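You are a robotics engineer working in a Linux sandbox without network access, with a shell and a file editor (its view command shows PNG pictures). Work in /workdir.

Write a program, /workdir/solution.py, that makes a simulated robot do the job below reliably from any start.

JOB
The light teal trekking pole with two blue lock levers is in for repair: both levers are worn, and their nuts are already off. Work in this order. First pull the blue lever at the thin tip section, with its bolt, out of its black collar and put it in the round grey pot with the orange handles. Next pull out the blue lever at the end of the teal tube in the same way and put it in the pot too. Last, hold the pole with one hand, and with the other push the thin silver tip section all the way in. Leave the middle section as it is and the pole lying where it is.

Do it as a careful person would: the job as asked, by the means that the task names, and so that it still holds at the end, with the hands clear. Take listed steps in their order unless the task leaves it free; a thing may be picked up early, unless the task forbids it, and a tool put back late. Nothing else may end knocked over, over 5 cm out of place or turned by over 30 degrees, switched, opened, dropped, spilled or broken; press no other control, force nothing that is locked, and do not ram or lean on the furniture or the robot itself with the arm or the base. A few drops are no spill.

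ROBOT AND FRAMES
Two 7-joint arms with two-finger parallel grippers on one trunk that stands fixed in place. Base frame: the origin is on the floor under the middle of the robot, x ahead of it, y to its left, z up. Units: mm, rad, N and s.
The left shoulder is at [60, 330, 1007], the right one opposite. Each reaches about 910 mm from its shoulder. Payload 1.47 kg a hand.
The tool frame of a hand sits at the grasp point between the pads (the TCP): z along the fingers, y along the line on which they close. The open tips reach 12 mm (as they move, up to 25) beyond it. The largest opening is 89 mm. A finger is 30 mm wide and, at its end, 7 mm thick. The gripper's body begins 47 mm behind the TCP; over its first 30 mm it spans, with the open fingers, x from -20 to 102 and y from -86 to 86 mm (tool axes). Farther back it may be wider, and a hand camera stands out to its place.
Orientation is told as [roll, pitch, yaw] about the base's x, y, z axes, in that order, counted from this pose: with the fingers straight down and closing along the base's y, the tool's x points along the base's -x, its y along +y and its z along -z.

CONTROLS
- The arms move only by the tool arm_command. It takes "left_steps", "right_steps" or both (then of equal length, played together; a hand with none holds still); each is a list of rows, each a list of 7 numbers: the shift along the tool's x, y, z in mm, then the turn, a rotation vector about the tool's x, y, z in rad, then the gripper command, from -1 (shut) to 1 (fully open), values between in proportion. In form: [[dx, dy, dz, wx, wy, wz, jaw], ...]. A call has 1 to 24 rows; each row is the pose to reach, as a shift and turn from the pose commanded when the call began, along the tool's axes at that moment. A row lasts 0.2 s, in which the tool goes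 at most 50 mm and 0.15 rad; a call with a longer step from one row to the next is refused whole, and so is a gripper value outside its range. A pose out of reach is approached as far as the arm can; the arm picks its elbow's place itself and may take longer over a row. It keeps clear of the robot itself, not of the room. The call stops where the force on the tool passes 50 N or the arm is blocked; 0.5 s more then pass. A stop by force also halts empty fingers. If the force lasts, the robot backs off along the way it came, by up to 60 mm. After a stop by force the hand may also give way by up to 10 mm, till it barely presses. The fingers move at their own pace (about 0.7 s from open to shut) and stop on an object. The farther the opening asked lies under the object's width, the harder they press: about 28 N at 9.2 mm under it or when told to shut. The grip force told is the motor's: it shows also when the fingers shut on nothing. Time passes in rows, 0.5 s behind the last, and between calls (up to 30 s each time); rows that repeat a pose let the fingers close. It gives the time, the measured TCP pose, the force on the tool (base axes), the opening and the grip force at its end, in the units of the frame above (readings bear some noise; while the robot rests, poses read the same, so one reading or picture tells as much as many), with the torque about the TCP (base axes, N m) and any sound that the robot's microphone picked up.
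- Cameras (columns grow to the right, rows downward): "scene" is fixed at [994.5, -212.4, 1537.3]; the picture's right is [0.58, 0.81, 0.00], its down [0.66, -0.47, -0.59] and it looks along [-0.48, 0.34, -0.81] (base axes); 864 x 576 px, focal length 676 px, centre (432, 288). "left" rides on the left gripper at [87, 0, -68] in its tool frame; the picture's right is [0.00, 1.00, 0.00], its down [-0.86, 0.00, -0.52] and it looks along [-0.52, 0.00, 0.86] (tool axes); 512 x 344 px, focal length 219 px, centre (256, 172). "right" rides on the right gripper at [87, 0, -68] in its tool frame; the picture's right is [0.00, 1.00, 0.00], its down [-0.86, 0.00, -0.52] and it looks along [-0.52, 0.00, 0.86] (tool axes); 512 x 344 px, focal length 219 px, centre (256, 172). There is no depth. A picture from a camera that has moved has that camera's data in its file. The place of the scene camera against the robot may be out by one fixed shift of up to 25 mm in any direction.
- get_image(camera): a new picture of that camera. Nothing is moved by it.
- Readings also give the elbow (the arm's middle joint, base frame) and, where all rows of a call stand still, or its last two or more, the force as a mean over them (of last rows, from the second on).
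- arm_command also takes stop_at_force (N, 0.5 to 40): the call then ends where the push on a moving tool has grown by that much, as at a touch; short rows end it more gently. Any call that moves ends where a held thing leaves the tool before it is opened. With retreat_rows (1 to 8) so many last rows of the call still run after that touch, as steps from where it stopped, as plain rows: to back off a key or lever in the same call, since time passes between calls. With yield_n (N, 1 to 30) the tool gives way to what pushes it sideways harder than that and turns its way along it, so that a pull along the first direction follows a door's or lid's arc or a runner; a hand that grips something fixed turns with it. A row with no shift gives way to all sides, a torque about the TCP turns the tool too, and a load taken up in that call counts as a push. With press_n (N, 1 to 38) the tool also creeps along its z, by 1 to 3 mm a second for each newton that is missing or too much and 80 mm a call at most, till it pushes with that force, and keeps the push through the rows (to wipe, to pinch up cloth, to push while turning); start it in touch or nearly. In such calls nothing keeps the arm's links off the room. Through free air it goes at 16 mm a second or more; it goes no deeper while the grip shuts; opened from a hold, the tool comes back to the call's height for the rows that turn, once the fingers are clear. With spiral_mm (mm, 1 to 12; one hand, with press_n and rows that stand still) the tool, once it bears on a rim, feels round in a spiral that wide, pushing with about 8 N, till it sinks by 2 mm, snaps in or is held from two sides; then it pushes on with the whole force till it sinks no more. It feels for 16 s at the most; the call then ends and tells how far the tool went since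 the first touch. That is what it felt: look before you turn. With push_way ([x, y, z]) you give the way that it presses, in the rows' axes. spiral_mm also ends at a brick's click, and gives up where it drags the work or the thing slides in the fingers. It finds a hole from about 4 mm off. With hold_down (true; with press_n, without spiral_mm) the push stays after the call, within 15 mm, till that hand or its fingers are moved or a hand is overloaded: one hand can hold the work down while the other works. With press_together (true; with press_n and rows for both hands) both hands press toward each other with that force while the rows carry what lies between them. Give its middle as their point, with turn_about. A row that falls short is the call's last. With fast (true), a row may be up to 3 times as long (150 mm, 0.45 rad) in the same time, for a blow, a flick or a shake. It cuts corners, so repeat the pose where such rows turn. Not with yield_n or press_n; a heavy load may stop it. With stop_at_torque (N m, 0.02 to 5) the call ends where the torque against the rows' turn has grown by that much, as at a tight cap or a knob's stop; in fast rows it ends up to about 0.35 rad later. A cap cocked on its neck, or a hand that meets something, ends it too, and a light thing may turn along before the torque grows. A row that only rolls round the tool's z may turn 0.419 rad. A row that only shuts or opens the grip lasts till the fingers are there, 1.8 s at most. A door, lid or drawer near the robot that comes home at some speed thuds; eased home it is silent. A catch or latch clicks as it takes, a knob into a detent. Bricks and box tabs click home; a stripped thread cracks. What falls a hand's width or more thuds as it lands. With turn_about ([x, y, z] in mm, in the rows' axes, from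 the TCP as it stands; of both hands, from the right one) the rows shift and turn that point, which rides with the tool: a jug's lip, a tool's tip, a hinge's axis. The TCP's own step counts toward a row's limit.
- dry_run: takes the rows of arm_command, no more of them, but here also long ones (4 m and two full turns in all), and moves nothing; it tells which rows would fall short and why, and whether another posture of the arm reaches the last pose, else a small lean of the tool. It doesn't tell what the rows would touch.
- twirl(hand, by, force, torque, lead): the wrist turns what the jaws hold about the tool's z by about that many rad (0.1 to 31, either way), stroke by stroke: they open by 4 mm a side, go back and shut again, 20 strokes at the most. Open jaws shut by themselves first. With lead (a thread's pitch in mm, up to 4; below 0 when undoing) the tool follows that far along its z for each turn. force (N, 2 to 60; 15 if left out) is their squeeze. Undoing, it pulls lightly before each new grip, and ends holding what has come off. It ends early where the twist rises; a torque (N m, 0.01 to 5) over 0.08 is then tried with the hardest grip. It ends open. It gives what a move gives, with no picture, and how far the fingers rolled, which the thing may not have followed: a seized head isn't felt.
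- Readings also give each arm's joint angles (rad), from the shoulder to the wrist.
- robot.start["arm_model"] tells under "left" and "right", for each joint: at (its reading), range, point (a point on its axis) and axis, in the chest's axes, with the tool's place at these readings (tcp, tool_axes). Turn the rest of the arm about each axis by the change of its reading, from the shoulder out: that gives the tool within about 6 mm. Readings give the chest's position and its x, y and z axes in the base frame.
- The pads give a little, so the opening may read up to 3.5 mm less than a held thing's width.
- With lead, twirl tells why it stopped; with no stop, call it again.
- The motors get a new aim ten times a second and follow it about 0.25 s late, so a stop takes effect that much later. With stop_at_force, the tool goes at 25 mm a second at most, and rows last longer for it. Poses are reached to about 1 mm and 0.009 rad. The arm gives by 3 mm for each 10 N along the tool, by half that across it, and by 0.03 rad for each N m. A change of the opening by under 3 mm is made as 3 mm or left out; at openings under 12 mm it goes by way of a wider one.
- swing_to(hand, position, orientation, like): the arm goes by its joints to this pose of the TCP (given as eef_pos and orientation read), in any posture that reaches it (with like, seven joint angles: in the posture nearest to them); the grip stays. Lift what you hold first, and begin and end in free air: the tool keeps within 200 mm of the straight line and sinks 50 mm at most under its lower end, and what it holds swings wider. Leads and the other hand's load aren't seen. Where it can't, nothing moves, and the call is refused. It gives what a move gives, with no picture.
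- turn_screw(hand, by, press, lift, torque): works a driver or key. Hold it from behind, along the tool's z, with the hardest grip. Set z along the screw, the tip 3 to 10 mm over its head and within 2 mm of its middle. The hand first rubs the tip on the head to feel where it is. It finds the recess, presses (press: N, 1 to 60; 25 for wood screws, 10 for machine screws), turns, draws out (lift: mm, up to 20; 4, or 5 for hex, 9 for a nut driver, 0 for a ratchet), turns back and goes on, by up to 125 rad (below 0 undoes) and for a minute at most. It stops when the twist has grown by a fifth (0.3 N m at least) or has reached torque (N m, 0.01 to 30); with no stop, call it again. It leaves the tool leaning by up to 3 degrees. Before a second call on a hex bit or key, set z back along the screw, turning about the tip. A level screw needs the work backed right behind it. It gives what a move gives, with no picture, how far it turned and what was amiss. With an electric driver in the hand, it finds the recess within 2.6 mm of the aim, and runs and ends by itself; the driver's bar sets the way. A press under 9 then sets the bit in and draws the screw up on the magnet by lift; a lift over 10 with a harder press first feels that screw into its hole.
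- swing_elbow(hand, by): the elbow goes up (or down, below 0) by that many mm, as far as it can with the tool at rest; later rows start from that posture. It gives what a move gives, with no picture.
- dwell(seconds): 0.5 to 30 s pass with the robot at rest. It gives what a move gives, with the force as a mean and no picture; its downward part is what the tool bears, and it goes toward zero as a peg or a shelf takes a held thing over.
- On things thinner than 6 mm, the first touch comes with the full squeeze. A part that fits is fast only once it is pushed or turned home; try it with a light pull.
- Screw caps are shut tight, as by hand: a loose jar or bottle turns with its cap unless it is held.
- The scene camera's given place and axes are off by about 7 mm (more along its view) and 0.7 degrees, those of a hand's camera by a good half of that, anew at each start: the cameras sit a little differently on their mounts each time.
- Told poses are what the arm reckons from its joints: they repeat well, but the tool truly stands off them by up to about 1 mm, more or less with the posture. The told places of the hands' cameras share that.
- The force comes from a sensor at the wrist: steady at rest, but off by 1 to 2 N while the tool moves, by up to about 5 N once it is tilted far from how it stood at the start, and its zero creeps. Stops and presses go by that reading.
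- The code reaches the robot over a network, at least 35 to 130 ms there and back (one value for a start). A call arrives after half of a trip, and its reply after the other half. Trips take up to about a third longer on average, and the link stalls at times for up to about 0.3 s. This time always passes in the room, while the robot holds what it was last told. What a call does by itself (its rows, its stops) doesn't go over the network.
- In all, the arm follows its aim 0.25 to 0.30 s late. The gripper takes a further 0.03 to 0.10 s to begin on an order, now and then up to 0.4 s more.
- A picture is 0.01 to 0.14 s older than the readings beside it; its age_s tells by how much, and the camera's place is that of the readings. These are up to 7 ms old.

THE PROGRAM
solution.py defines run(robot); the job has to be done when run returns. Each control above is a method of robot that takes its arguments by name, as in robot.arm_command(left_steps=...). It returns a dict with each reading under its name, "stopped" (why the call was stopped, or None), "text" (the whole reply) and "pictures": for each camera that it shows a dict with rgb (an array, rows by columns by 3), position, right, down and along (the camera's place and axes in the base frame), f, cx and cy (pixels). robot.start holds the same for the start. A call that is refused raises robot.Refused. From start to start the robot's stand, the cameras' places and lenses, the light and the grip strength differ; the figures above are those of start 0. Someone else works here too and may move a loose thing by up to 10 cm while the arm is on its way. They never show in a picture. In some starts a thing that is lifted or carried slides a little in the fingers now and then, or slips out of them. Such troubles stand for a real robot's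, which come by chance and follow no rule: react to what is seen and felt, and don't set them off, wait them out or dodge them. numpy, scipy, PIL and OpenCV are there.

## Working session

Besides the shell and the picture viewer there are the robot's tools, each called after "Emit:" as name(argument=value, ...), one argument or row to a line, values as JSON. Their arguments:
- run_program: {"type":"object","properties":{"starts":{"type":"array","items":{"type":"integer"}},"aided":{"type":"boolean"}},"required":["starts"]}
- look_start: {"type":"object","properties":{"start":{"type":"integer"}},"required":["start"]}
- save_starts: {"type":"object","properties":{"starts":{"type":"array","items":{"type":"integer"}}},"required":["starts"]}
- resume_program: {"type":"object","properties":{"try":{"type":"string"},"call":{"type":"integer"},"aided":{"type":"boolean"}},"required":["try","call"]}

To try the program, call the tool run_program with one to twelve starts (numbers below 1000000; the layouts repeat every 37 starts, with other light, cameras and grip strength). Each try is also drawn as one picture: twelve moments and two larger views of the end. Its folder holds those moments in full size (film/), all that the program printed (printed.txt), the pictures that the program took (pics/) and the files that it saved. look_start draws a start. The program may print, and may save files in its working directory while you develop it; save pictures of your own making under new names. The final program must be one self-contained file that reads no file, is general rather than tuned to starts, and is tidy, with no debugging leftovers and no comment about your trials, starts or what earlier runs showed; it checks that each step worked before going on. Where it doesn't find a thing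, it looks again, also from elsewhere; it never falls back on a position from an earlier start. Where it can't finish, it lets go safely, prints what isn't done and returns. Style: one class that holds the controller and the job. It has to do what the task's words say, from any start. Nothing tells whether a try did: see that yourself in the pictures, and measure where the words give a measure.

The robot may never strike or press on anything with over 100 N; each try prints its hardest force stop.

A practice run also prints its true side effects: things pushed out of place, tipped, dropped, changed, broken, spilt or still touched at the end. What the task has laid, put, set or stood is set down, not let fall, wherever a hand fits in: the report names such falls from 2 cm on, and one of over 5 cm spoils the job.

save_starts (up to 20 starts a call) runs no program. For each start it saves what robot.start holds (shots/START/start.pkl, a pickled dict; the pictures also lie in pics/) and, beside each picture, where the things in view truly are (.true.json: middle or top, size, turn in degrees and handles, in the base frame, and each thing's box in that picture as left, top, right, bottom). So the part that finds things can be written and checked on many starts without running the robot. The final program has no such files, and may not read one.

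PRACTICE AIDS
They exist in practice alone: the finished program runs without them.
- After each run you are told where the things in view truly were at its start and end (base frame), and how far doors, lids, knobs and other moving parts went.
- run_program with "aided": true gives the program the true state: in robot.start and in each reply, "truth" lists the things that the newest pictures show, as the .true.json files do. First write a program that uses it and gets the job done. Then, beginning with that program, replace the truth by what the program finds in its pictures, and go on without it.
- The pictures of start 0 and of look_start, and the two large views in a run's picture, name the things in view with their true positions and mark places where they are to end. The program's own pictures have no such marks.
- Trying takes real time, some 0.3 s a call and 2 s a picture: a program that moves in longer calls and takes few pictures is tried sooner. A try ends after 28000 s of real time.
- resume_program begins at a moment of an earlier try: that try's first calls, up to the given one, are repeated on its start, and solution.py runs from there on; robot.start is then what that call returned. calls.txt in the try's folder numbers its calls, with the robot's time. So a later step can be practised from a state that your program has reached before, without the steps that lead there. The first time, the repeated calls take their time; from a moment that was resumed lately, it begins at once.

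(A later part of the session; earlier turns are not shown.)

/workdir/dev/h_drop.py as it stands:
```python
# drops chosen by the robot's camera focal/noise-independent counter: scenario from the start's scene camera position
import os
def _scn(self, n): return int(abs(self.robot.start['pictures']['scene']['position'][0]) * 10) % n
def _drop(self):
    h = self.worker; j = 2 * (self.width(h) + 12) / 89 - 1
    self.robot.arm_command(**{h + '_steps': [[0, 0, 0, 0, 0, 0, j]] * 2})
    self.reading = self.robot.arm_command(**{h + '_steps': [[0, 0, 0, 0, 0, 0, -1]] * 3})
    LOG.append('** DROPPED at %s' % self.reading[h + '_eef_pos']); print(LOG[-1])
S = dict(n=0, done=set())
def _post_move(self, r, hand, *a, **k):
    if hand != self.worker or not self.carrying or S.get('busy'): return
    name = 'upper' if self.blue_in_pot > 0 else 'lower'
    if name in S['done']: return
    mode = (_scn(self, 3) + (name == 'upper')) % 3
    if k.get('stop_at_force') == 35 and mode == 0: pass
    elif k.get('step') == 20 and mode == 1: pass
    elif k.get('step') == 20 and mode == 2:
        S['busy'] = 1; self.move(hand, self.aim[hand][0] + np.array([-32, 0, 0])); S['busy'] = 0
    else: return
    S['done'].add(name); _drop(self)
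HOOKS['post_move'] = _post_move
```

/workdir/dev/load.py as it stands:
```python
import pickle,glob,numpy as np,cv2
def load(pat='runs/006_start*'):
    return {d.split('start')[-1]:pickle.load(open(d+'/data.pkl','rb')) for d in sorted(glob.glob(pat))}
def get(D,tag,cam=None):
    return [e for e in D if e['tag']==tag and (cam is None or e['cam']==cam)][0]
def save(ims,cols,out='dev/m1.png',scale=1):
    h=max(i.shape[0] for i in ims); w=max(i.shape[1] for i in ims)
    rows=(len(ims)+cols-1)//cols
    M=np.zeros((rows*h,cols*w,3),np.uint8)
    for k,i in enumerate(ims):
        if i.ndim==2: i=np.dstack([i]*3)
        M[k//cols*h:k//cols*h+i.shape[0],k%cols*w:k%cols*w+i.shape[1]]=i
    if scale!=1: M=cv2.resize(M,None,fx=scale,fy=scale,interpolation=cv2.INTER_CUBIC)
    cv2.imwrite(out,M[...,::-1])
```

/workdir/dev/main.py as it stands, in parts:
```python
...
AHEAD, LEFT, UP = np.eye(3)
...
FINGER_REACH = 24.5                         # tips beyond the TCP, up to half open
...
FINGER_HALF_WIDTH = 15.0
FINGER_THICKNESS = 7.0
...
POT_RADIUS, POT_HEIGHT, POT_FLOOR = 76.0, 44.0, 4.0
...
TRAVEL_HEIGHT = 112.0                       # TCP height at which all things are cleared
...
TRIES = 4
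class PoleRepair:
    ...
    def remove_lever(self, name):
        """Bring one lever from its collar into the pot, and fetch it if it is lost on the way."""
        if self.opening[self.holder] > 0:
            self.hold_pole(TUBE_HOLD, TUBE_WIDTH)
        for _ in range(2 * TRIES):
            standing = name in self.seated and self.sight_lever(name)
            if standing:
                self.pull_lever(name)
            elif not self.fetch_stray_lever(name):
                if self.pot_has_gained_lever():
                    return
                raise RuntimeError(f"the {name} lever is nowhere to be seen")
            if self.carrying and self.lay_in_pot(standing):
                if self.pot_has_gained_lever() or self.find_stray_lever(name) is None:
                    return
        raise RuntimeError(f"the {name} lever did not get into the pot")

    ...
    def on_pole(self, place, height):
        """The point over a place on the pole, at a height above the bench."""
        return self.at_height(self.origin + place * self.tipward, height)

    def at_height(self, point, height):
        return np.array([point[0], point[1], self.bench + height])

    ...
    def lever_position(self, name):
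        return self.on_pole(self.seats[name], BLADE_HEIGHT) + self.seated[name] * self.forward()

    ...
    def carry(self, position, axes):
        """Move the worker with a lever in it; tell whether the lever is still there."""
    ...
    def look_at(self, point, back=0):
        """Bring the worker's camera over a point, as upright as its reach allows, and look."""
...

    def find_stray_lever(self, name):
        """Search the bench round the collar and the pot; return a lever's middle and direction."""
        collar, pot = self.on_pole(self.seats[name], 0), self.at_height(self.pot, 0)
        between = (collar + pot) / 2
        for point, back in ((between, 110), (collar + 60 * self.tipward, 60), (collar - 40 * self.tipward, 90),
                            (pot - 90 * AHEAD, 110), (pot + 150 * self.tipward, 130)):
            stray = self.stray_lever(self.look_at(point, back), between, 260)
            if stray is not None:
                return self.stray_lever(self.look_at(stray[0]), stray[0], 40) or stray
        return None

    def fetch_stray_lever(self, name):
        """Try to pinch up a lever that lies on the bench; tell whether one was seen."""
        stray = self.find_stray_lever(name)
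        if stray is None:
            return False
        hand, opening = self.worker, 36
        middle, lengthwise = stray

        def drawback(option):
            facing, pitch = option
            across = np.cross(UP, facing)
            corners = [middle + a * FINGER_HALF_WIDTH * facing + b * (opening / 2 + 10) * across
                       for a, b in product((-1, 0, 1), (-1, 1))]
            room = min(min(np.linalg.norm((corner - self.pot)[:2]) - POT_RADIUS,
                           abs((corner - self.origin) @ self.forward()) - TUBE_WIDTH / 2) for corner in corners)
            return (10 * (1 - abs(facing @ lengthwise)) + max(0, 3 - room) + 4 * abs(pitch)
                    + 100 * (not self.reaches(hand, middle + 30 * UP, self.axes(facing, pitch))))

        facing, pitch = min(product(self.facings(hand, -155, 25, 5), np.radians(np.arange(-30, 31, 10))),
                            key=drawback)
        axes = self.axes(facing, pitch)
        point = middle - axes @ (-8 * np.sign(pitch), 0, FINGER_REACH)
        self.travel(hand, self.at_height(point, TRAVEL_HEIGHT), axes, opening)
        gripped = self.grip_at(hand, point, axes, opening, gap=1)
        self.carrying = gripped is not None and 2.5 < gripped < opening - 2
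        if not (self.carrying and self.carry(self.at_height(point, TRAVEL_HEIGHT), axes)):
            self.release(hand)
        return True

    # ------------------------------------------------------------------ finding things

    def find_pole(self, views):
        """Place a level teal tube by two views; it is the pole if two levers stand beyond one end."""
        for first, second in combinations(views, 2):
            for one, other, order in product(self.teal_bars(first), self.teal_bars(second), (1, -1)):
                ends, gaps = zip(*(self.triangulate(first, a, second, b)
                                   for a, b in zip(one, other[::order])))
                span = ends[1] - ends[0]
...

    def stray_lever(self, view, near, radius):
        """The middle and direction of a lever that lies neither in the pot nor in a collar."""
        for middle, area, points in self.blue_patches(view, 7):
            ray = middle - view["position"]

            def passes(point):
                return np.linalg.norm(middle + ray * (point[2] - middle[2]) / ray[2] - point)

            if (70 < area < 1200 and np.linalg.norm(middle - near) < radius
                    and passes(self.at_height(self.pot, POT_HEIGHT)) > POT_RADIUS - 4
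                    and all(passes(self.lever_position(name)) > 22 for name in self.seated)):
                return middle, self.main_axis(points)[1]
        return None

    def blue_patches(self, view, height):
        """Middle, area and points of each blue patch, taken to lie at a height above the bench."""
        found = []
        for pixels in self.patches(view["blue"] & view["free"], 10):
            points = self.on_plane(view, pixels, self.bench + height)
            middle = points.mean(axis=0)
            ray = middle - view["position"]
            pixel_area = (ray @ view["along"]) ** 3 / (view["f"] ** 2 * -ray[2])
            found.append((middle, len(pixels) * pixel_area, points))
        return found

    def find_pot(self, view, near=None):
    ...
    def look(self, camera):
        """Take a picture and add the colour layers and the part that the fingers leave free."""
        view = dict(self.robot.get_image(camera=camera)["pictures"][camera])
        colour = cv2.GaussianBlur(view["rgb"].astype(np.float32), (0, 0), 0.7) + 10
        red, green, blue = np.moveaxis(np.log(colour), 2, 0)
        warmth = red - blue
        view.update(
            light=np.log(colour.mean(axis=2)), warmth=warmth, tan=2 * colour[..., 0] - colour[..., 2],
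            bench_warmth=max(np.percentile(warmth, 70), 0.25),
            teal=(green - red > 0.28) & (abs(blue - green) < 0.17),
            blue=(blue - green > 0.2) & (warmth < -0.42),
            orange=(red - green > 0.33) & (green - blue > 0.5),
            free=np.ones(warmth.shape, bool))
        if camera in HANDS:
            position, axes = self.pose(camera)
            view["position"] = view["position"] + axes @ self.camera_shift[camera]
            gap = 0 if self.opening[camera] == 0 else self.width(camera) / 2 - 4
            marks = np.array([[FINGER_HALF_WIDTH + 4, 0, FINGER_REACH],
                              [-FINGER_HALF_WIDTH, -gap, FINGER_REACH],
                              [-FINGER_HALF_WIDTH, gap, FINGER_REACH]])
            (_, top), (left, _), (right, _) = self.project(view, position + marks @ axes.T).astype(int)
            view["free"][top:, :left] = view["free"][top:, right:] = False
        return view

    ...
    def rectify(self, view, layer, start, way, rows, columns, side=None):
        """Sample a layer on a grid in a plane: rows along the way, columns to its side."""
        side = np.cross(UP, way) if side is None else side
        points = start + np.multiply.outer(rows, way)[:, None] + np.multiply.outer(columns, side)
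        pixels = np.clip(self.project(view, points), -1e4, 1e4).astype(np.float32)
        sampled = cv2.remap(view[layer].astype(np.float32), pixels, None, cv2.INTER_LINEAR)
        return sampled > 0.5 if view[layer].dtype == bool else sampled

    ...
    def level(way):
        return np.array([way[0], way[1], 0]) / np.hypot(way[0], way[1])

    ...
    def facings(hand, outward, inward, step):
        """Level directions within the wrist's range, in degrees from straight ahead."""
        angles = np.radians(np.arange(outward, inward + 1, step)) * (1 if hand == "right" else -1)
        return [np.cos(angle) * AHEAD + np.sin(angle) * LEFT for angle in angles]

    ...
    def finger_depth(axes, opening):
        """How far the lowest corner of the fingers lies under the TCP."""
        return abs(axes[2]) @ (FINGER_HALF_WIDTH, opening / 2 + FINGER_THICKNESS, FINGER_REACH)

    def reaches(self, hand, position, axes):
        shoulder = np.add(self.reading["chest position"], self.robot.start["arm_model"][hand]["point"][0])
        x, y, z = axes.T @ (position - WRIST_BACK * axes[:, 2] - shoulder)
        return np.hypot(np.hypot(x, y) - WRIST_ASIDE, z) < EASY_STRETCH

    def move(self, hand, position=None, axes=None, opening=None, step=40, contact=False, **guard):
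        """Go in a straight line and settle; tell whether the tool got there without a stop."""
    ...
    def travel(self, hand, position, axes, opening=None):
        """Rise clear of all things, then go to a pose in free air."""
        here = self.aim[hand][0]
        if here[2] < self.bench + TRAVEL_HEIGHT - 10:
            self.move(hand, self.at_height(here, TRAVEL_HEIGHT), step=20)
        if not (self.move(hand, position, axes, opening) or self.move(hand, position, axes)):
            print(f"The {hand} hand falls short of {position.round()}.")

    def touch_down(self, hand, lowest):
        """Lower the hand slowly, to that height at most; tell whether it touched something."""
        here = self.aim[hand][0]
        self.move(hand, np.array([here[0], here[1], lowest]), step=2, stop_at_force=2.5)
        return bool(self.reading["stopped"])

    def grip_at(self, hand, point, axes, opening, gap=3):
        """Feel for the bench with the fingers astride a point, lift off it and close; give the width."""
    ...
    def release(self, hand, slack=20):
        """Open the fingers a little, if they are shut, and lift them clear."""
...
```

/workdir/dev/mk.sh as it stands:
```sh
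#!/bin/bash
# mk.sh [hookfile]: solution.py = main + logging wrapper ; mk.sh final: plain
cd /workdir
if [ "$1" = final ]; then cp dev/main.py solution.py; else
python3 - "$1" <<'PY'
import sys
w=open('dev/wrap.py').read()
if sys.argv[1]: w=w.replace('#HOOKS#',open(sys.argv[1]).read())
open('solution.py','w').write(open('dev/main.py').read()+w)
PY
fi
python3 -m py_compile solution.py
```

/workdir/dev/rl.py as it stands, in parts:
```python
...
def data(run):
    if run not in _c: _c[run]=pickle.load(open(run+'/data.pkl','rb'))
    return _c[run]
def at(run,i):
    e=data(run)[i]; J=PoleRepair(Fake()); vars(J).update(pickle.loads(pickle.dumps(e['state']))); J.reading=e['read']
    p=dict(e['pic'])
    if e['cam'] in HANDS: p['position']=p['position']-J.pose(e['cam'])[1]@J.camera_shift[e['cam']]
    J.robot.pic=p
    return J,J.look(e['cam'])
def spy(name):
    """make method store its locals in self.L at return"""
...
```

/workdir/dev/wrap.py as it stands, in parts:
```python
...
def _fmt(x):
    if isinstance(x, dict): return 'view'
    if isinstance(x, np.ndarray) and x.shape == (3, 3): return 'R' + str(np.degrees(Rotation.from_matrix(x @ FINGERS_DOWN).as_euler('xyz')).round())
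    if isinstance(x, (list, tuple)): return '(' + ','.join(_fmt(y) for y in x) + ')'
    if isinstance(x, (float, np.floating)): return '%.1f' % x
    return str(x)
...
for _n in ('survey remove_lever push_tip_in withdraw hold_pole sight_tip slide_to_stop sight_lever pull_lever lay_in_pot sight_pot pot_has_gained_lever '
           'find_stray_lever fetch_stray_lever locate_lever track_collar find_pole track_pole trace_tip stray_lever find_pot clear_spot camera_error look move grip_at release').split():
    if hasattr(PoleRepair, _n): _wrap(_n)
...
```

Emit:
run_program(
  starts=[47,48,49],
)

```text
start 47: the program ran to its end; ended at 226 s after 117 calls; force stops 0; side effects: none; picture: runs/011_start47/film.png
truly, at the start (base frame, mm): pole twelve middle section middle [670.0, 115.0, 722.0], slid to 80.0 (shut 0.0, open 340.0); worn lower lock lever middle [653.0, -63.0, 728.0], turned -90.0 degrees; camping pot middle [525.0, 31.0, 730.0], turned -90.0 degrees; number twelve trekking pole middle [667.0, 297.0, 729.0], turned -90.0 degrees; pole twelve lower section middle [670.0, -60.0, 721.0], slid to 150.0 (shut 0.0, open 330.0); pole twelve worn lower lever handle middle [649.0, -64.0, 741.0], turned to 110.0 degrees (shut 0.0, open 110.0); white spare lever handle middle [511.0, -8.0, 722.0], turned to 110.0 degrees (shut 0.0, open 110.0); white spare lever middle [515.0, 5.0, 722.0], turned -79.0 degrees; wrist strap middle [787.0, -155.0, 715.0]; bare lock bolt middle [547.0, 38.0, 732.0], turned -90.0 degrees; pole twelve lower thumb nut middle [495.0, 10.0, 714.0], turned -90.0 degrees; lock collar middle [559.0, 44.0, 725.0], turned -90.0 degrees; pole twelve worn upper lever handle middle [649.0, 57.0, 742.0], turned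 to 110.0 degrees (shut 0.0, open 110.0); wrist strap middle [824.0, -245.0, 716.0]; pole twelve upper thumb nut middle [485.0, 35.0, 714.0], turned -90.0 degrees; wrist strap middle [826.0, -86.0, 716.0]
truly, at the end (base frame, mm): pole twelve middle section middle [669.0, 115.0, 722.0], slid to 79.6 (shut 0.0, open 340.0); worn lower lock lever middle [562.0, -62.0, 711.0], turned -78.0 degrees; camping pot middle [525.0, 31.0, 730.0], turned -90.0 degrees; number twelve trekking pole middle [665.0, 297.0, 729.0], turned -90.0 degrees; pole twelve lower section middle [671.0, -60.0, 721.0], slid to 150.0 (shut 0.0, open 330.0); pole twelve worn lower lever handle middle [549.0, -66.0, 711.0], turned to 93.5 degrees (shut 0.0, open 110.0); white spare lever handle middle [511.0, -8.0, 722.0], turned to 110.0 degrees (shut 0.0, open 110.0); white spare lever middle [515.0, 5.0, 722.0], turned -79.0 degrees; pole twelve lower thumb nut middle [495.0, 10.0, 714.0], turned -90.0 degrees; bare lock bolt middle [547.0, 38.0, 732.0], turned -90.0 degrees; pole twelve upper thumb nut middle [485.0, 35.0, 714.0], turned -90.0 degrees; lock collar middle [559.0, 44.0, 725.0], turned -90.0 degrees; spare thumb nut middle [498.0, 49.0, 714.0], turned -68.0 degrees; inner pot handle middle [468.0, 79.0, 732.0], turned to 0.0 degrees (shut 0.0, open 115.0); cam pad middle [522.0, 72.0, 714.0], turned -48.0 degrees; outer pot handle middle [478.0, 97.0, 732.0], turned to 0.0 degrees (shut 0.0, open 115.0)
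truly, parts that move: pole twelve middle section slides from 0 (shut) to 340 (open) mm: 80 at the start, 79.6 to 80 on the way, 79.6 at the end; pole twelve lower section slides from 0 (shut) to 330 (open) mm: 150 at the start, 150 to 150 on the way, 150 at the end; pole twelve worn lower lever handle turns from 0 (shut) to 110 (open) degrees: 110 at the start, 93.5 to 110 on the way, 93.5 at the end; white spare lever handle turns from 0 (shut) to 110 (open) degrees: 110 at the start, 110 to 110 on the way, 110 at the end; pole twelve worn upper lever handle turns from 0 (shut) to 110 (open) degrees: 110 at the start, 110 to 110 on the way, 110 at the end; outer pot handle turns from 0 (shut) to 115 (open) degrees: 0 at the start, 0 to 0 on the way, 0 at the end; inner pot handle turns from 0 (shut) to 115 (open) degrees: 0 at the start, 0 to 0 on the way, 0 at the end; spares drawer slides from 0 (shut) to 300 (open) mm: 0 at the start, 0 to 0 on the way, 0 at the end
** DROPPED at [609.3, -63.5, 819.2]
Stopped: the lower lever did not get into the pot. Not done: the tip section's lever into the pot; the teal tube's lever into the pot; pushing the tip section in

start 48: the program ran to its end; ended at 178 s after 94 calls; force stops 0; side effects: none; picture: runs/011_start48/film.png
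truly, at the start (base frame, mm): pole twelve middle section middle [670.0, 15.0, 722.0], slid to 80.0 (shut 0.0, open 340.0); camping pot middle [525.0, -69.0, 730.0], turned -90.0 degrees; number twelve trekking pole middle [667.0, 197.0, 729.0], turned -90.0 degrees; pole twelve lower section middle [670.0, -160.0, 721.0], slid to 150.0 (shut 0.0, open 330.0); pole twelve worn lower lever handle middle [649.0, -164.0, 741.0], turned to 110.0 degrees (shut 0.0, open 110.0); outer pot handle middle [478.0, -3.0, 732.0], turned to 0.0 degrees (shut 0.0, open 115.0); inner pot handle middle [468.0, -21.0, 732.0], turned to 0.0 degrees (shut 0.0, open 115.0); white spare lever handle middle [511.0, -108.0, 722.0], turned to 110.0 degrees (shut 0.0, open 110.0); white spare lever middle [515.0, -95.0, 722.0], turned -79.0 degrees; bare lock bolt middle [547.0, -62.0, 732.0], turned -90.0 degrees; cam pad middle [522.0, -28.0, 714.0], turned -48.0 degrees; pole twelve lower thumb nut middle [495.0, -90.0, 714.0], turned -90.0 degrees; spare thumb nut middle [498.0, -51.0, 714.0], turned -68.0 degrees; lock collar middle [559.0, -56.0, 725.0], turned -90.0 degrees; pole twelve upper thumb nut middle [485.0, -65.0, 714.0], turned -90.0 degrees; pole twelve worn upper lever handle middle [649.0, -43.0, 742.0], turned to 110.0 degrees (shut 0.0, open 110.0)
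truly, at the end (base frame, mm): pole twelve middle section middle [671.0, 14.0, 722.0], slid to 80.4 (shut 0.0, open 340.0); worn lower lock lever middle [633.0, -141.0, 713.0], turned 11.0 degrees; camping pot middle [525.0, -69.0, 730.0], turned -90.0 degrees; number twelve trekking pole middle [667.0, 197.0, 729.0], turned -90.0 degrees; pole twelve lower section middle [673.0, -161.0, 721.0], slid to 150.0 (shut 0.0, open 330.0); pole twelve worn lower lever handle middle [636.0, -154.0, 713.0], turned to 109.8 degrees (shut 0.0, open 110.0); white spare lever handle middle [511.0, -108.0, 722.0], turned to 110.0 degrees (shut 0.0, open 110.0); white spare lever middle [515.0, -95.0, 722.0], turned -79.0 degrees; bare lock bolt middle [547.0, -62.0, 732.0], turned -90.0 degrees; lock collar middle [559.0, -56.0, 725.0], turned -90.0 degrees; pole twelve worn upper lever handle middle [651.0, -43.0, 742.0], turned to 110.0 degrees (shut 0.0, open 110.0); pole twelve lower thumb nut middle [495.0, -90.0, 714.0], turned -90.0 degrees; pole twelve upper thumb nut middle [485.0, -65.0, 714.0], turned -90.0 degrees; spare thumb nut middle [498.0, -51.0, 714.0], turned -68.0 degrees; wrist strap middle [787.0, -255.0, 715.0]; cam pad middle [522.0, -28.0, 714.0], turned -48.0 degrees
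truly, parts that move: pole twelve middle section slides from 0 (shut) to 340 (open) mm: 80 at the start, 80 to 80.5 on the way, 80.4 at the end; pole twelve lower section slides from 0 (shut) to 330 (open) mm: 150 at the start, 150 to 150 on the way, 150 at the end; pole twelve worn lower lever handle turns from 0 (shut) to 110 (open) degrees: 110 at the start, 109.8 to 110 on the way, 109.8 at the end; outer pot handle turns from 0 (shut) to 115 (open) degrees: 0 at the start, 0 to 0 on the way, 0 at the end; inner pot handle turns from 0 (shut) to 115 (open) degrees: 0 at the start, 0 to 0 on the way, 0 at the end; white spare lever handle turns from 0 (shut) to 110 (open) degrees: 110 at the start, 110 to 110 on the way, 110 at the end; pole twelve worn upper lever handle turns from 0 (shut) to 110 (open) degrees: 110 at the start, 110 to 110 on the way, 110 at the end; spares drawer slides from 0 (shut) to 300 (open) mm: 0 at the start, 0 to 0 on the way, 0 at the end
** DROPPED at [641.9, -164.3, 790.2]
Stopped: the lower lever did not get into the pot. Not done: the tip section's lever into the pot; the teal tube's lever into the pot; pushing the tip section in

start 49: the program ran to its end; ended at 141 s after 88 calls; force stops 0; side effects: none; picture: runs/011_start49/film.png
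truly, at the start (base frame, mm): pole twelve middle section middle [720.0, 65.0, 722.0], slid to 80.0 (shut 0.0, open 340.0); camping pot middle [575.0, -19.0, 730.0], turned -90.0 degrees; number twelve trekking pole middle [717.0, 247.0, 729.0], turned -90.0 degrees; pole twelve lower section middle [720.0, -110.0, 721.0], slid to 150.0 (shut 0.0, open 330.0); white spare lever handle middle [561.0, -58.0, 722.0], turned to 110.0 degrees (shut 0.0, open 110.0); white spare lever middle [565.0, -45.0, 722.0], turned -79.0 degrees; pole twelve lower thumb nut middle [545.0, -40.0, 714.0], turned -90.0 degrees; pole twelve upper thumb nut middle [535.0, -15.0, 714.0], turned -90.0 degrees; inner pot handle middle [518.0, 29.0, 732.0], turned to 0.0 degrees (shut 0.0, open 115.0); bare lock bolt middle [597.0, -12.0, 732.0], turned -90.0 degrees; spare thumb nut middle [548.0, -1.0, 714.0], turned -68.0 degrees; outer pot handle middle [528.0, 47.0, 732.0], turned to 0.0 degrees (shut 0.0, open 115.0); lock collar middle [609.0, -6.0, 725.0], turned -90.0 degrees; cam pad middle [572.0, 22.0, 714.0], turned -48.0 degrees; pole twelve worn lower lever handle middle [699.0, -114.0, 741.0], turned to 110.0 degrees (shut 0.0, open 110.0); pole twelve worn upper lever handle middle [699.0, 7.0, 742.0], turned to 110.0 degrees (shut 0.0, open 110.0)
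truly, at the end (base frame, mm): pole twelve middle section middle [718.0, 65.0, 722.0], slid to 79.7 (shut 0.0, open 340.0); worn lower lock lever middle [682.0, -105.0, 714.0], turned -25.0 degrees; camping pot middle [575.0, -19.0, 730.0], turned -90.0 degrees; number twelve trekking pole middle [715.0, 248.0, 729.0], turned -90.0 degrees; pole twelve lower section middle [719.0, -110.0, 721.0], slid to 150.0 (shut 0.0, open 330.0); pole twelve worn lower lever handle middle [688.0, -93.0, 713.0], turned to 110.0 degrees (shut 0.0, open 110.0); bare lock bolt middle [597.0, -12.0, 732.0], turned -90.0 degrees; white spare lever handle middle [561.0, -58.0, 722.0], turned to 110.0 degrees (shut 0.0, open 110.0); white spare lever middle [565.0, -45.0, 722.0], turned -79.0 degrees; pole twelve worn upper lever handle middle [698.0, 8.0, 742.0], turned to 110.0 degrees (shut 0.0, open 110.0); lock collar middle [609.0, -6.0, 725.0], turned -90.0 degrees; pole twelve lower thumb nut middle [545.0, -40.0, 714.0], turned -90.0 degrees; pole twelve upper thumb nut middle [535.0, -15.0, 714.0], turned -90.0 degrees; spare thumb nut middle [548.0, -1.0, 714.0], turned -68.0 degrees; cam pad middle [572.0, 22.0, 714.0], turned -48.0 degrees; inner pot handle middle [518.0, 29.0, 732.0], turned to 0.0 degrees (shut 0.0, open 115.0)
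truly, parts that move: pole twelve middle section slides from 0 (shut) to 340 (open) mm: 80 at the start, 79.7 to 80 on the way, 79.7 at the end; pole twelve lower section slides from 0 (shut) to 330 (open) mm: 150 at the start, 150 to 150 on the way, 150 at the end; white spare lever handle turns from 0 (shut) to 110 (open) degrees: 110 at the start, 110 to 110 on the way, 110 at the end; inner pot handle turns from 0 (shut) to 115 (open) degrees: 0 at the start, 0 to 0 on the way, 0 at the end; outer pot handle turns from 0 (shut) to 115 (open) degrees: 0 at the start, 0 to 0 on the way, 0 at the end; pole twelve worn lower lever handle turns from 0 (shut) to 110 (open) degrees: 110 at the start, 110 to 110 on the way, 110 at the end; pole twelve worn upper lever handle turns from 0 (shut) to 110 (open) degrees: 110 at the start, 110 to 110 on the way, 110 at the end; spares drawer slides from 0 (shut) to 300 (open) mm: 0 at the start, 0 to 0 on the way, 0 at the end
** DROPPED at [689.7, -113.6, 820.5]
Stopped: the lower lever did not get into the pot. Not done: the tip section's lever into the pot; the teal tube's lever into the pot; pushing the tip section in
```

```bash
cd /workdir && for s in 47 48 49; do echo == $s; sed -n '/DROPPED/,$p' runs/011_start$s/log.txt | grep -v "look(\|release" | cut -c1-165 | sed -n '1,26p' | grep -v "move.*True.*w4[45]\|move.*0\. 10" | tail -n 17; done
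```

```text
== 47
      stray_lever(view,[560.  -64.4 715. ],40) -> ([559.7 -66.2 715. ],[-1.   0.1  0. ])
    move(right,[559.7 -66.2 820. ],R[  0.   0. -45.],36) -> True | t55 at [559.5, -65.4, 819.7] F[0.0, 0.2, 0.1] w36.0 
    grip_at(right,[559.7 -66.2 739.5],R[  0.   0. -45.],36)gap=1 -> 34.5
      move(right,[559.7 -66.2 820. ],R[  0.   0. -45.],36) -> True | t56 at [559.6, -65.4, 819.7] F[0.1, 0.2, 0.1] w36.0 
      move(right,[559.7 -66.2 746.5])step=5 stop_at_force=4 -> True | t61 at [559.7, -66.2, 745.8] F[-0.2, 0.0, 0.1] w36.0 
      move(right,[559.7 -66.2 707.5])step=2 stop_at_force=2.5 -> False | t63 at [559.6, -65.8, 733.0] F[-0.1, 0.0, 0.6] w36.0 stopped in row 9 (right hand): the forc
      move(right,[559.7 -66.2 734. ]) -> True | t65 at [559.4, -66.8, 734.0] F[0.1, 0.1, 0.1] w36.0 
      move(right)opening=0 contact=True -> True | t66 at [559.5, -66.9, 734.2] F[0.2, 0.0, 0.5] w34.5 
      move(right)opening=54.5 -> True | t68 at [559.5, -66.9, 734.2] F[-0.1, 0.2, 0.2] w54.9 
      move(right,[559.7 -66.2 820. ])step=15 -> True | t70 at [560.0, -66.6, 819.1] F[0.1, 0.0, 0.1] w54.9 
  fetch_stray_lever(lower) -> True
    find_stray_lever(lower) -> ([552.5 -74.  715. ],[-0.7  0.7 -0. ])
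      stray_lever(view,[598.1 -16.7 708. ],260) -> ([559.5 -72.2 715. ],[-1.   0.1 -0. ])
      stray_lever(view,[559.5 -72.2 715. ],40) -> ([552.5 -74.  715. ],[-0.7  0.7 -0. ])
    move(right,[552.5 -74.  820. ],R[  0.   0. -50.],36) -> True | t78 at [553.0, -74.3, 819.9] F[-0.1, 0.2, 0.0] w35.7 
    grip_at(right,[552.5 -74.  739.5],R[  0.   0. -50.],36)gap=1 -> 0.0
      move(right,[552.5 -74.  820. ],R[  0.   0. -50.],36) -> True | t80 at [553.0, -74.3, 819.9] F[-0.2, 0.1, 0.1] w35.7 
== 48
    locate_lever(lower,232.0,0) -> None
      track_pole(view) -> True | o[671.5 -19.  722.5] dir1 bench 708.5 seats {'upper': 25, 'lower': 143}
    locate_lever(lower,232.0,40) -> None
      track_pole(view) -> True | o[671.5 -19.5 722.5] dir2 bench 708.5 seats {'upper': 25, 'lower': 143}
    locate_lever(lower,232.0,-40) -> None
      track_pole(view) -> True | o[671.7 -20.  722.5] dir2 bench 708.5 seats {'upper': 25, 'lower': 143}
  fetch_stray_lever(lower) -> True
    find_stray_lever(lower) -> ([ 636.8 -163.8  715.5],[ 0. -1. -0.])
      stray_lever(view,[ 598.6 -119.1  708.5],260) -> ([ 637.3 -163.9  715.5],[-0. -1.  0.])
      stray_lever(view,[ 637.3 -163.9  715.5],40) -> ([ 636.8 -163.8  715.5],[ 0. -1. -0.])
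    move(right,[ 636.8 -163.8  820.5],R[  0.   0. -90.],36) -> True | t57 at [636.0, -163.3, 820.0] F[-0.1, 0.1, 0.5] w36.1 
    grip_at(right,[ 636.8 -163.8  740. ],R[  0.   0. -90.],36)gap=1 -> None
      move(right,[ 636.8 -163.8  820.5],R[  0.   0. -90.],36) -> True | t59 at [635.9, -163.3, 820.0] F[0.0, 0.1, 0.5] w36.1 
      move(right,[ 636.8 -163.8  747. ])step=5 stop_at_force=4 -> False | t63 at [637.2, -163.4, 752.6] F[-1.2, -0.6, 1.8] w35.7 stopped in row 16 (right hand): the 
      move(right,[ 637.2 -163.4  820.5])step=15 -> True | t65 at [636.5, -163.7, 820.4] F[-0.1, 0.2, 0.1] w36.1 
  fetch_stray_lever(lower) -> True
    find_stray_lever(lower) -> ([ 637.  -163.9  715.5],[ 0. -1.  0.])
== 49
      stray_lever(view,[690.  -88.5 714.6],40) -> ([689.4 -88.2 714.6],[-0.3 -0.9  0. ])
    move(right,[689.4 -88.2 819.6],R[0. 0. 5.],36) -> True | t49 at [689.6, -88.9, 820.0] F[0.1, 0.2, -0.1] w36.0 
    grip_at(right,[689.4 -88.2 739.1],R[0. 0. 5.],36)gap=1 -> None
      move(right,[689.4 -88.2 819.6],R[0. 0. 5.],36) -> True | t51 at [689.7, -88.9, 820.2] F[0.0, 0.3, -0.2] w36.0 
      move(right,[689.4 -88.2 746.1])step=5 stop_at_force=4 -> False | t54 at [690.0, -89.3, 752.6] F[-0.2, 0.1, 0.4] w36.0 stopped in row 15 (right hand): the force
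      move(right,[690.  -89.3 819.6])step=15 -> True | t56 at [689.8, -88.4, 819.7] F[-0.2, 0.2, -0.2] w36.0 
  fetch_stray_lever(lower) -> True
    find_stray_lever(lower) -> ([689.5 -88.5 714.6],[-0.3 -0.9 -0. ])
      stray_lever(view,[643.9 -63.2 707.6],260) -> ([690.4 -88.3 714.6],[-0.3 -1.   0. ])
      stray_lever(view,[690.4 -88.3 714.6],40) -> ([689.5 -88.5 714.6],[-0.3 -0.9 -0. ])
    move(right,[689.5 -88.5 819.6],R[0. 0. 5.],36) -> True | t62 at [688.8, -88.4, 819.5] F[-0.1, 0.3, -0.5] w36.0 
    grip_at(right,[689.5 -88.5 739.1],R[0. 0. 5.],36)gap=1 -> None
      move(right,[689.5 -88.5 819.6],R[0. 0. 5.],36) -> True | t64 at [688.8, -88.4, 819.6] F[-0.1, 0.2, -0.4] w36.0 
      move(right,[689.5 -88.5 746.1])step=5 stop_at_force=4 -> False | t67 at [689.5, -88.6, 752.7] F[0.6, 0.4, 0.6] w36.0 stopped in row 16 (right hand): the force 
      move(right,[689.5 -88.6 819.6])step=15 -> True | t69 at [689.1, -88.5, 819.3] F[-0.3, 0.1, -0.2] w36.0 
  fetch_stray_lever(lower) -> True
    find_stray_lever(lower) -> ([689.6 -88.6 714.6],[-0.4 -0.9 -0. ])
```

```bash
cd /workdir && cat > dev/t5.py <<'EOF'
from rl import *
ims=[]
for run in sys.argv[1:]:
    D=data(run); idx=[i for i,e in enumerate(D) if e['caller']=='look_at' and not e['state']['carrying']]
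    for i in (idx[1],idx[3],idx[-1]):
        J,v=at(run,i); ims.append(v['rgb'])
save(ims,3,scale=1)
EOF
python3 dev/t5.py runs/011_start4*; grep "grip_at(right" runs/011_start47/log.txt
```

```text
    grip_at(right,[559.7 -66.2 739.5],R[  0.   0. -45.],36)gap=1 -> 34.5
    grip_at(right,[552.5 -74.  739.5],R[  0.   0. -50.],36)gap=1 -> 0.0
    grip_at(right,[495.1 -67.7 739.5],R[  0.   0. -80.],36)gap=1 -> 0.0
    grip_at(right,[505.8 -66.3 739.5],R[   0.    0. -120.],36)gap=1 -> 0.0
    grip_at(right,[511.2 -70.3 739.5],R[  0.   0. -75.],36)gap=1 -> 0.0
    grip_at(right,[517.5 -68.8 739.5],R[  0.   0. -75.],36)gap=1 -> 0.0
    grip_at(right,[526.7 -66.  739.5],R[   0.    0. -100.],36)gap=1 -> 0.0
```

View /workdir/dev/m1.png

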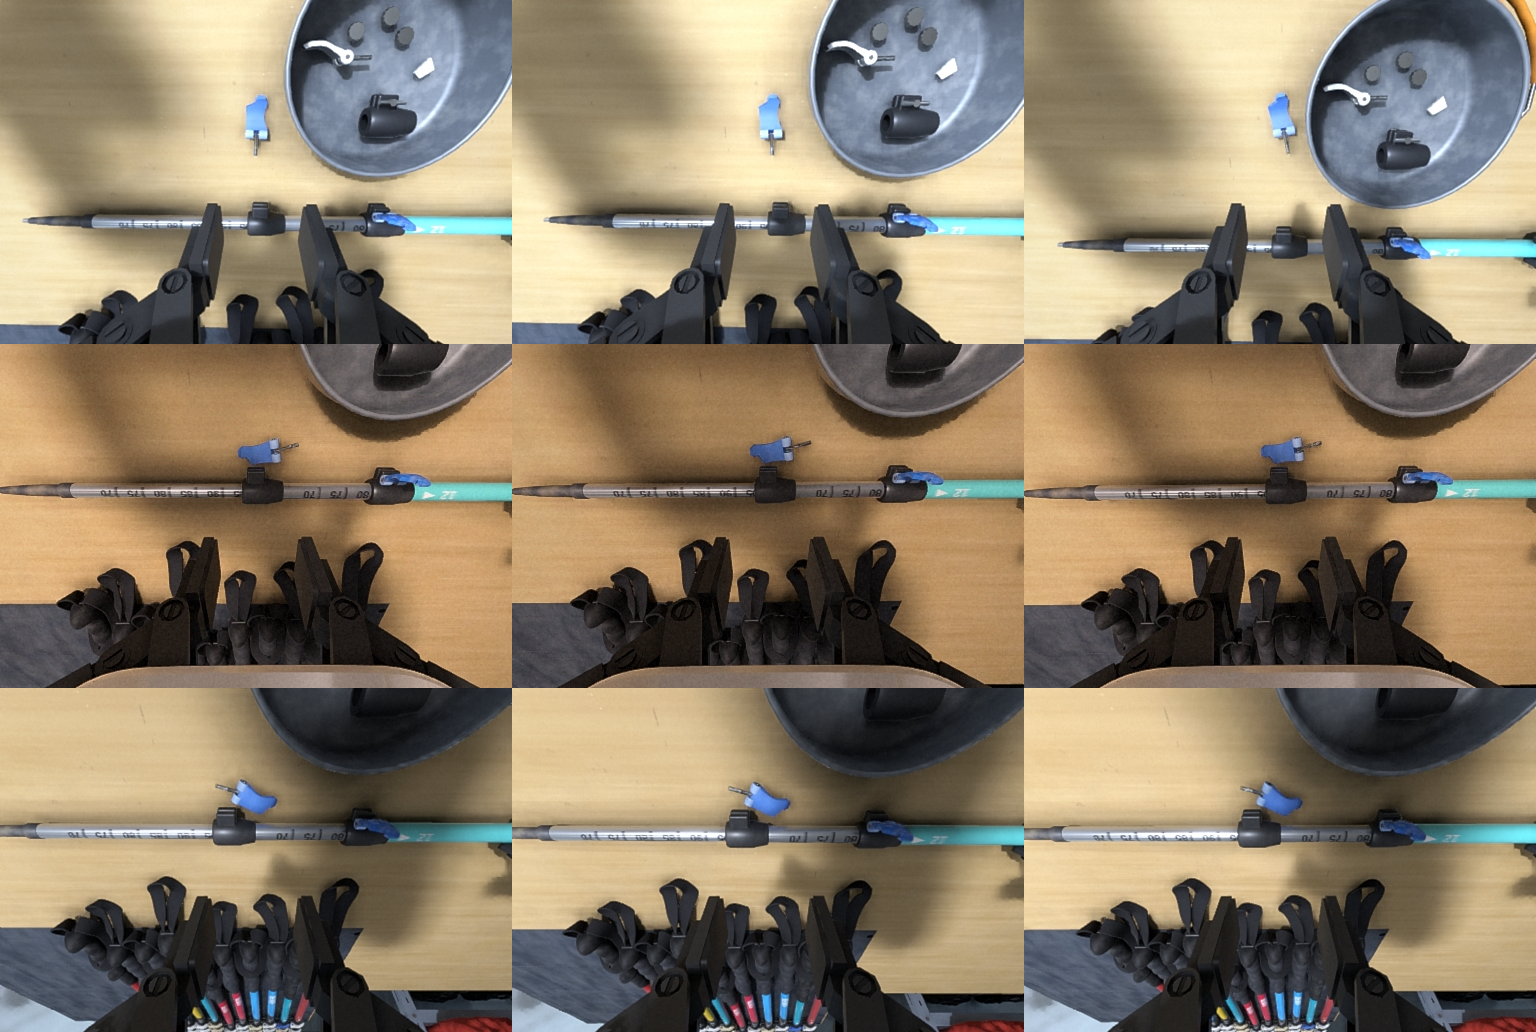

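```bash
cd /workdir && python3 - <<'EOF'
s=open('dev/main.py').read()
def rep(a,b):
    global s
    assert s.count(a)==1,(s.count(a),a)
    s=s.replace(a,b)
def sub(a,b,new):
    global s
    i=s.index(a); j=s.index(b,i+1); s=s[:i]+new+s[j:]
rep('''            blue=(blue - green > 0.2) & (warmth < -0.42),
''','''            blue=np.where(colour[..., 2] < 250, (blue - green > 0.2) & (warmth < -0.42),
                          (blue - green > 0.08) & (warmth < -0.22)),
''')
rep('''        for _ in range(2 * TRIES):
            standing = name in self.seated''','''        for _ in range(3 * TRIES):
            standing = name in self.seated''')
sub('    def find_stray_lever','    # ------------------------------------------------------------------ finding things','''    def find_stray_lever(self, name):
        """Search the bench round the collar and the pot; return a close view and the lever's points."""
        collar, pot = self.on_pole(self.seats[name], 0), self.at_height(self.pot, 0)
        between = (collar + pot) / 2
        for point, back in ((between, 110), (collar + 60 * self.tipward, 60), (collar - 40 * self.tipward, 90),
                            (pot - 90 * AHEAD, 110), (pot + 150 * self.tipward, 130)):
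            view = self.look_at(point, back)
            points = self.stray_lever(view, between, 260)
            if points is not None:
                close_view = self.look_at(points.mean(axis=0) + 15 * AHEAD, 15)
                close_points = self.stray_lever(close_view, points.mean(axis=0), 40)
                return (view, points) if close_points is None else (close_view, close_points)
        return None

    def fetch_stray_lever(self, name):
        """Pinch up a lever that lies on the bench, or first slide it into the open; False if none is seen."""
        hand = self.worker
        stray = self.find_stray_lever(name)
        if stray is None:
            return False
        view, points = stray
        middle = points.mean(axis=0)
        room = self.room_around(view, middle)
        pinches, presses = [], []
        for facing in self.facings(hand, -155, 25, 5):
            across = np.cross(UP, facing)
            low, high = np.percentile((points - middle) @ across, [0.5, 99.5])
            centre, opening = middle + (low + high) / 2 * across, high - low + 10
            grip = self.fingertips_at(centre, facing)
            if grip and opening < 36 and room(self.footprint(centre, facing, opening)).min() > 1:
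                pinches.append((opening, grip))
            for shift in (0, -10, 10):
                grip = self.fingertips_at(middle + shift * facing, facing)
                clearance = min(room(self.footprint(middle + shift * facing, facing, 0)).min(), 6)
                if grip:
                    presses.append((clearance - abs(shift) / 5 + grip[1][2, 2] * -5, grip))
        if pinches:
            opening, grip = min(pinches, key=lambda pinch: pinch[0])
            self.pinch_lever(*grip, opening)
        elif presses:
            ways = self.facings(hand, 0, 345, 15)
            way = max(ways, key=lambda way: 15 * way @ self.tipward + np.minimum(
                room(middle + np.outer([10, 20, 30, 50, 50], way)), 45).sum())
            self.slide_lever(*max(presses, key=lambda press: press[0])[1], 50 * way)
        else:
            raise RuntimeError(f"the {name} lever lies out of reach")
        return True

    def fingertips_at(self, point, facing):
        """The TCP's place and the most upright axes that bring the fingertips to a point, if any."""
        for pitch in np.radians([0, -10, 10, -20, 20, -30, 30]):
            axes = self.axes(facing, pitch)
            position = point - axes @ (-8 * np.sign(pitch), 0, FINGER_REACH)
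            if self.reaches(self.worker, position, axes):
                return position, axes
        return None

    @staticmethod
    def footprint(centre, facing, opening):
        """Points of the bench that the two fingers need free."""
        spots = np.array(list(product(np.linspace(-1, 1, 7) * FINGER_HALF_WIDTH, (-1, 1), (0, 1, 2))))
        asides = spots[:, 1] * (opening / 2 + spots[:, 2] * FINGER_THICKNESS)
        return centre + np.outer(spots[:, 0], facing) + np.outer(asides, np.cross(UP, facing))

    def pinch_lever(self, position, axes, opening):
        hand, over = self.worker, self.at_height(position, TRAVEL_HEIGHT)
        self.travel(hand, over, axes, opening)
        gripped = self.grip_at(hand, position, axes, opening, gap=0.5)
        self.carrying = gripped is not None and gripped > 2.5
        if not (self.carrying and self.carry(over, axes)):
            self.release(hand, slack=8)

    def slide_lever(self, position, axes, shift):
        """Press on the lever with the shut fingers and draw it along the bench."""
        hand = self.worker
        touching = self.bench + self.finger_depth(axes, 0)
        self.travel(hand, self.at_height(position, TRAVEL_HEIGHT), axes, 0)
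        clear = self.move(hand, np.array([*position[:2], touching + 24]), step=5, stop_at_force=4)
        if clear and self.touch_down(hand, touching + 1):
            self.move(hand, self.aim[hand][0] - 1.2 * UP, contact=True)
            self.move(hand, self.aim[hand][0] + shift, step=4, stop_at_force=12, contact=True)
        self.move(hand, self.at_height(self.aim[hand][0], TRAVEL_HEIGHT), step=15)

''')
sub('    def stray_lever','    def blue_patches','''    def stray_lever(self, view, near, radius):
        """The points of a lever that lies neither in the pot nor in a collar."""
        def distance(ray, point):
            return np.linalg.norm(view["position"] + ray * (point - view["position"])[2] / ray[2] - point)

        for middle, area, points in self.blue_patches(view, 7):
            ray = middle - view["position"]
            if (70 < area < 1200 and np.linalg.norm(middle - near) < radius
                    and distance(ray, self.at_height(self.pot, POT_HEIGHT)) > POT_RADIUS - 4
                    and all(distance(ray, self.lever_position(name)) > 22 for name in self.seated)):
                return points
        return None

    def room_around(self, view, lever):
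        """A function that tells how far points near a lying lever are from all other things."""
        grid = np.arange(-110.0, 110.1)
        warmth, blue = (self.rectify(view, layer, lever, AHEAD, grid, grid) for layer in ("warmth", "blue"))
        x, y = np.meshgrid(grid, grid, indexing="ij")
        itself = ndimage.binary_dilation(blue & (np.hypot(x, y) < 24), iterations=4)
        things = ndimage.binary_opening((warmth < 0.35 * view["bench_warmth"]) & ~itself, np.ones((7, 7)))
        things |= np.hypot(x + lever[0] - self.pot[0], y + lever[1] - self.pot[1]) < POT_RADIUS + 1
        room = ndimage.distance_transform_edt(~things) - ndimage.distance_transform_edt(things)
        return lambda points: ndimage.map_coordinates(room, (points - lever)[:, :2].T - grid[0], order=1)

''')
open('dev/main.py','w').write(s)
w=open('dev/wrap.py').read()
w=w.replace("fetch_stray_lever locate_lever","fetch_stray_lever pinch_lever slide_lever locate_lever")
w=w.replace("    if isinstance(x, (list, tuple))","    if isinstance(x, np.ndarray) and x.ndim == 2: return 'pts' + str(x.mean(0))\n    if isinstance(x, (list, tuple))")
open('dev/wrap.py','w').write(w)
EOF
cat > dev/t6.py <<'EOF'
from rl import *
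spy('fetch_stray_lever')
ims=[]
def show(run,i):
    J,v=at(run,i); name='upper' if J.blue_in_pot>0 else 'lower'
    J.seated.pop(name,None)
    pts=J.stray_lever(v,(J.on_pole(J.seats[name],0)+J.pot)/2,260)
    if pts is None: return
    J.find_stray_lever=lambda n:(v,pts); act=[]
    J.pinch_lever=lambda *a:act.append(('pinch',*a)); J.slide_lever=lambda *a:act.append(('slide',*a))
    J.fetch_stray_lever(name); m=pts.mean(0); g=np.arange(-70,70,.5)
    v2=dict(v); im=np.dstack([J.rectify(dict(v,c=v['rgb'][...,k]),'c',m,AHEAD,g,g) for k in range(3)]).astype(np.uint8).copy()
    P=np.stack(np.meshgrid(g,g,indexing='ij'),-1).reshape(-1,2); r=J.L['room'](np.c_[P,P[:,0]*0]+m).reshape(len(g),len(g))
    im[abs(r)<0.7]=(255,255,0)
    px=lambda p:(int((p[1]-m[1]+70)*2),int((p[0]-m[0]+70)*2))
    for p in pts[::7]: cv2.circle(im,px(p),0,(255,0,255),-1)
    a=act[0]; f=J.level(-a[2][:,0])
    for p in J.footprint(a[1]+24.5*a[2][:,2],f,a[3] if a[0]=='pinch' else 0): cv2.circle(im,px(p),2,(255,0,0),-1)
    if a[0]=='slide': cv2.line(im,px(m),px(m+a[3]),(0,255,0),2)
    ims.append(im)
for run in sys.argv[1:]:
    D=data(run); idx=[i for i,e in enumerate(D) if e['caller']=='look_at' and not e['state']['carrying']]
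    for i in (idx[1::2] if '47' in run else idx[1:2]): show(run,i)
save(ims[:10],5)
EOF
python3 dev/t6.py runs/011_start48 runs/011_start49 runs/011_start47
```

```text
(no output)
```

View /workdir/dev/m1.png

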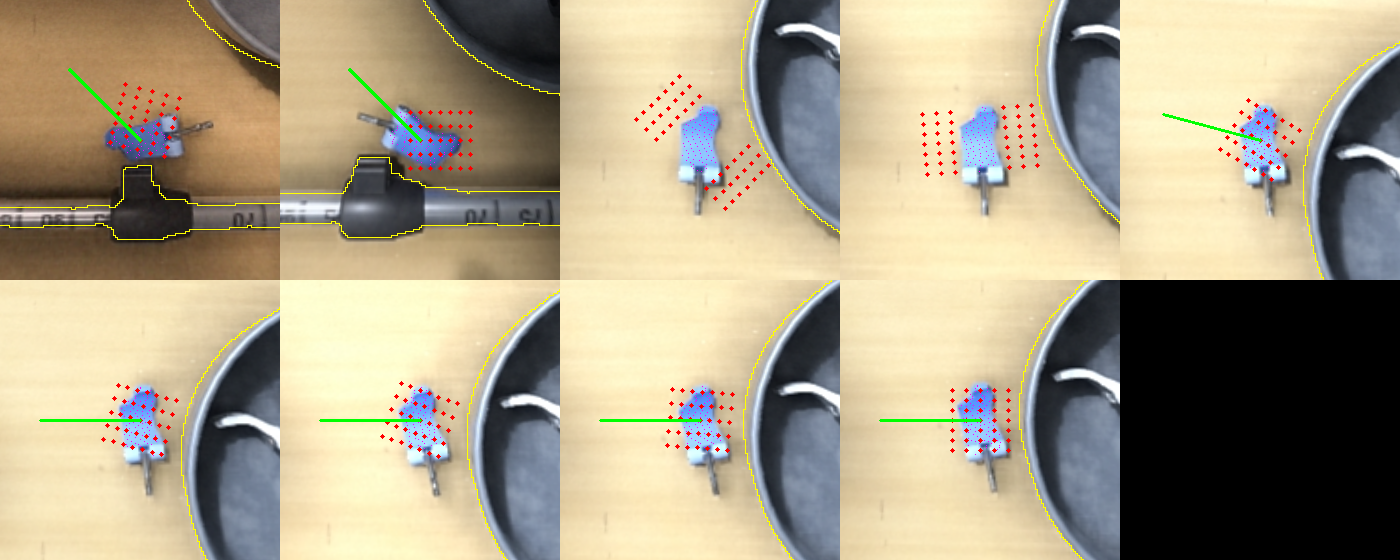

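```bash
cd /workdir && python3 - <<'EOF'
s=open('dev/main.py').read()
def rep(a,b):
    global s
    assert s.count(a)==1,(s.count(a),a)
    s=s.replace(a,b)
def sub(a,b,new):
    global s
    i=s.index(a); j=s.index(b,i+1); s=s[:i]+new+s[j:]
sub('    def fetch_stray_lever','    def fingertips_at','''    def fetch_stray_lever(self, name):
        """Pinch up a lever that lies on the bench, or first slide it into the open; False if none is seen."""
        stray = self.find_stray_lever(name)
        if stray is None:
            return False
        view, points = stray
        middle = points.mean(axis=0)
        room = self.room_around(view, middle)
        facings = self.facings(self.worker, -155, 25, 5)
        sides = np.cross(UP, facings)
        lows, highs = np.percentile((points - middle) @ sides.T, [0.5, 99.5], axis=0)
        widths = highs - lows
        for index in np.argsort(widths)[:np.sum(widths < widths.min() + 2)]:
            centre, opening = middle + (lows[index] + highs[index]) / 2 * sides[index], widths[index] + 11
            grip = self.fingertips_at(centre, facings[index])
            if grip and room(self.footprint(centre, facings[index], opening)).min() > 1:
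                self.pinch_lever(*grip, opening)
                return True

        presses = []
        for facing, shift in product(facings, (0, -10, 10)):
            grip = self.fingertips_at(middle + shift * facing, facing)
            if grip:
                clearance = min(room(self.footprint(middle + shift * facing, facing, 0)).min(), 6)
                presses.append((clearance - abs(shift) / 5 - 20 * grip[1][2, 2], grip))
        if not presses:
            raise RuntimeError(f"the {name} lever lies out of reach")
        way = max(self.facings(self.worker, 0, 345, 15), key=lambda way: 15 * way @ self.tipward
                  + np.minimum(room(middle + np.outer([10, 20, 30, 50, 50], way)), 45).sum())
        self.slide_lever(*max(presses, key=lambda press: press[0])[1], 50 * way)
        return True

''')
open('dev/main.py','w').write(s)
EOF
python3 dev/t6.py runs/011_start48 runs/011_start49 runs/011_start47 && dev/mk.sh dev/h_drop.py
cat > dev/brief.sh <<'EOF'
#!/bin/bash
# brief.sh rundir : the recovery-relevant lines
grep -h "DROPPED\|SHIFT\|^[a-z]\|pinch_lever\|slide_lever\|grip_at\|sight_lever\|lay_in_pot\|gained\|find_stray\|sight_tip\|slide_to" $1/log.txt | cut -c1-140
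EOF
chmod +x dev/brief.sh
```

```text
(no output)
```

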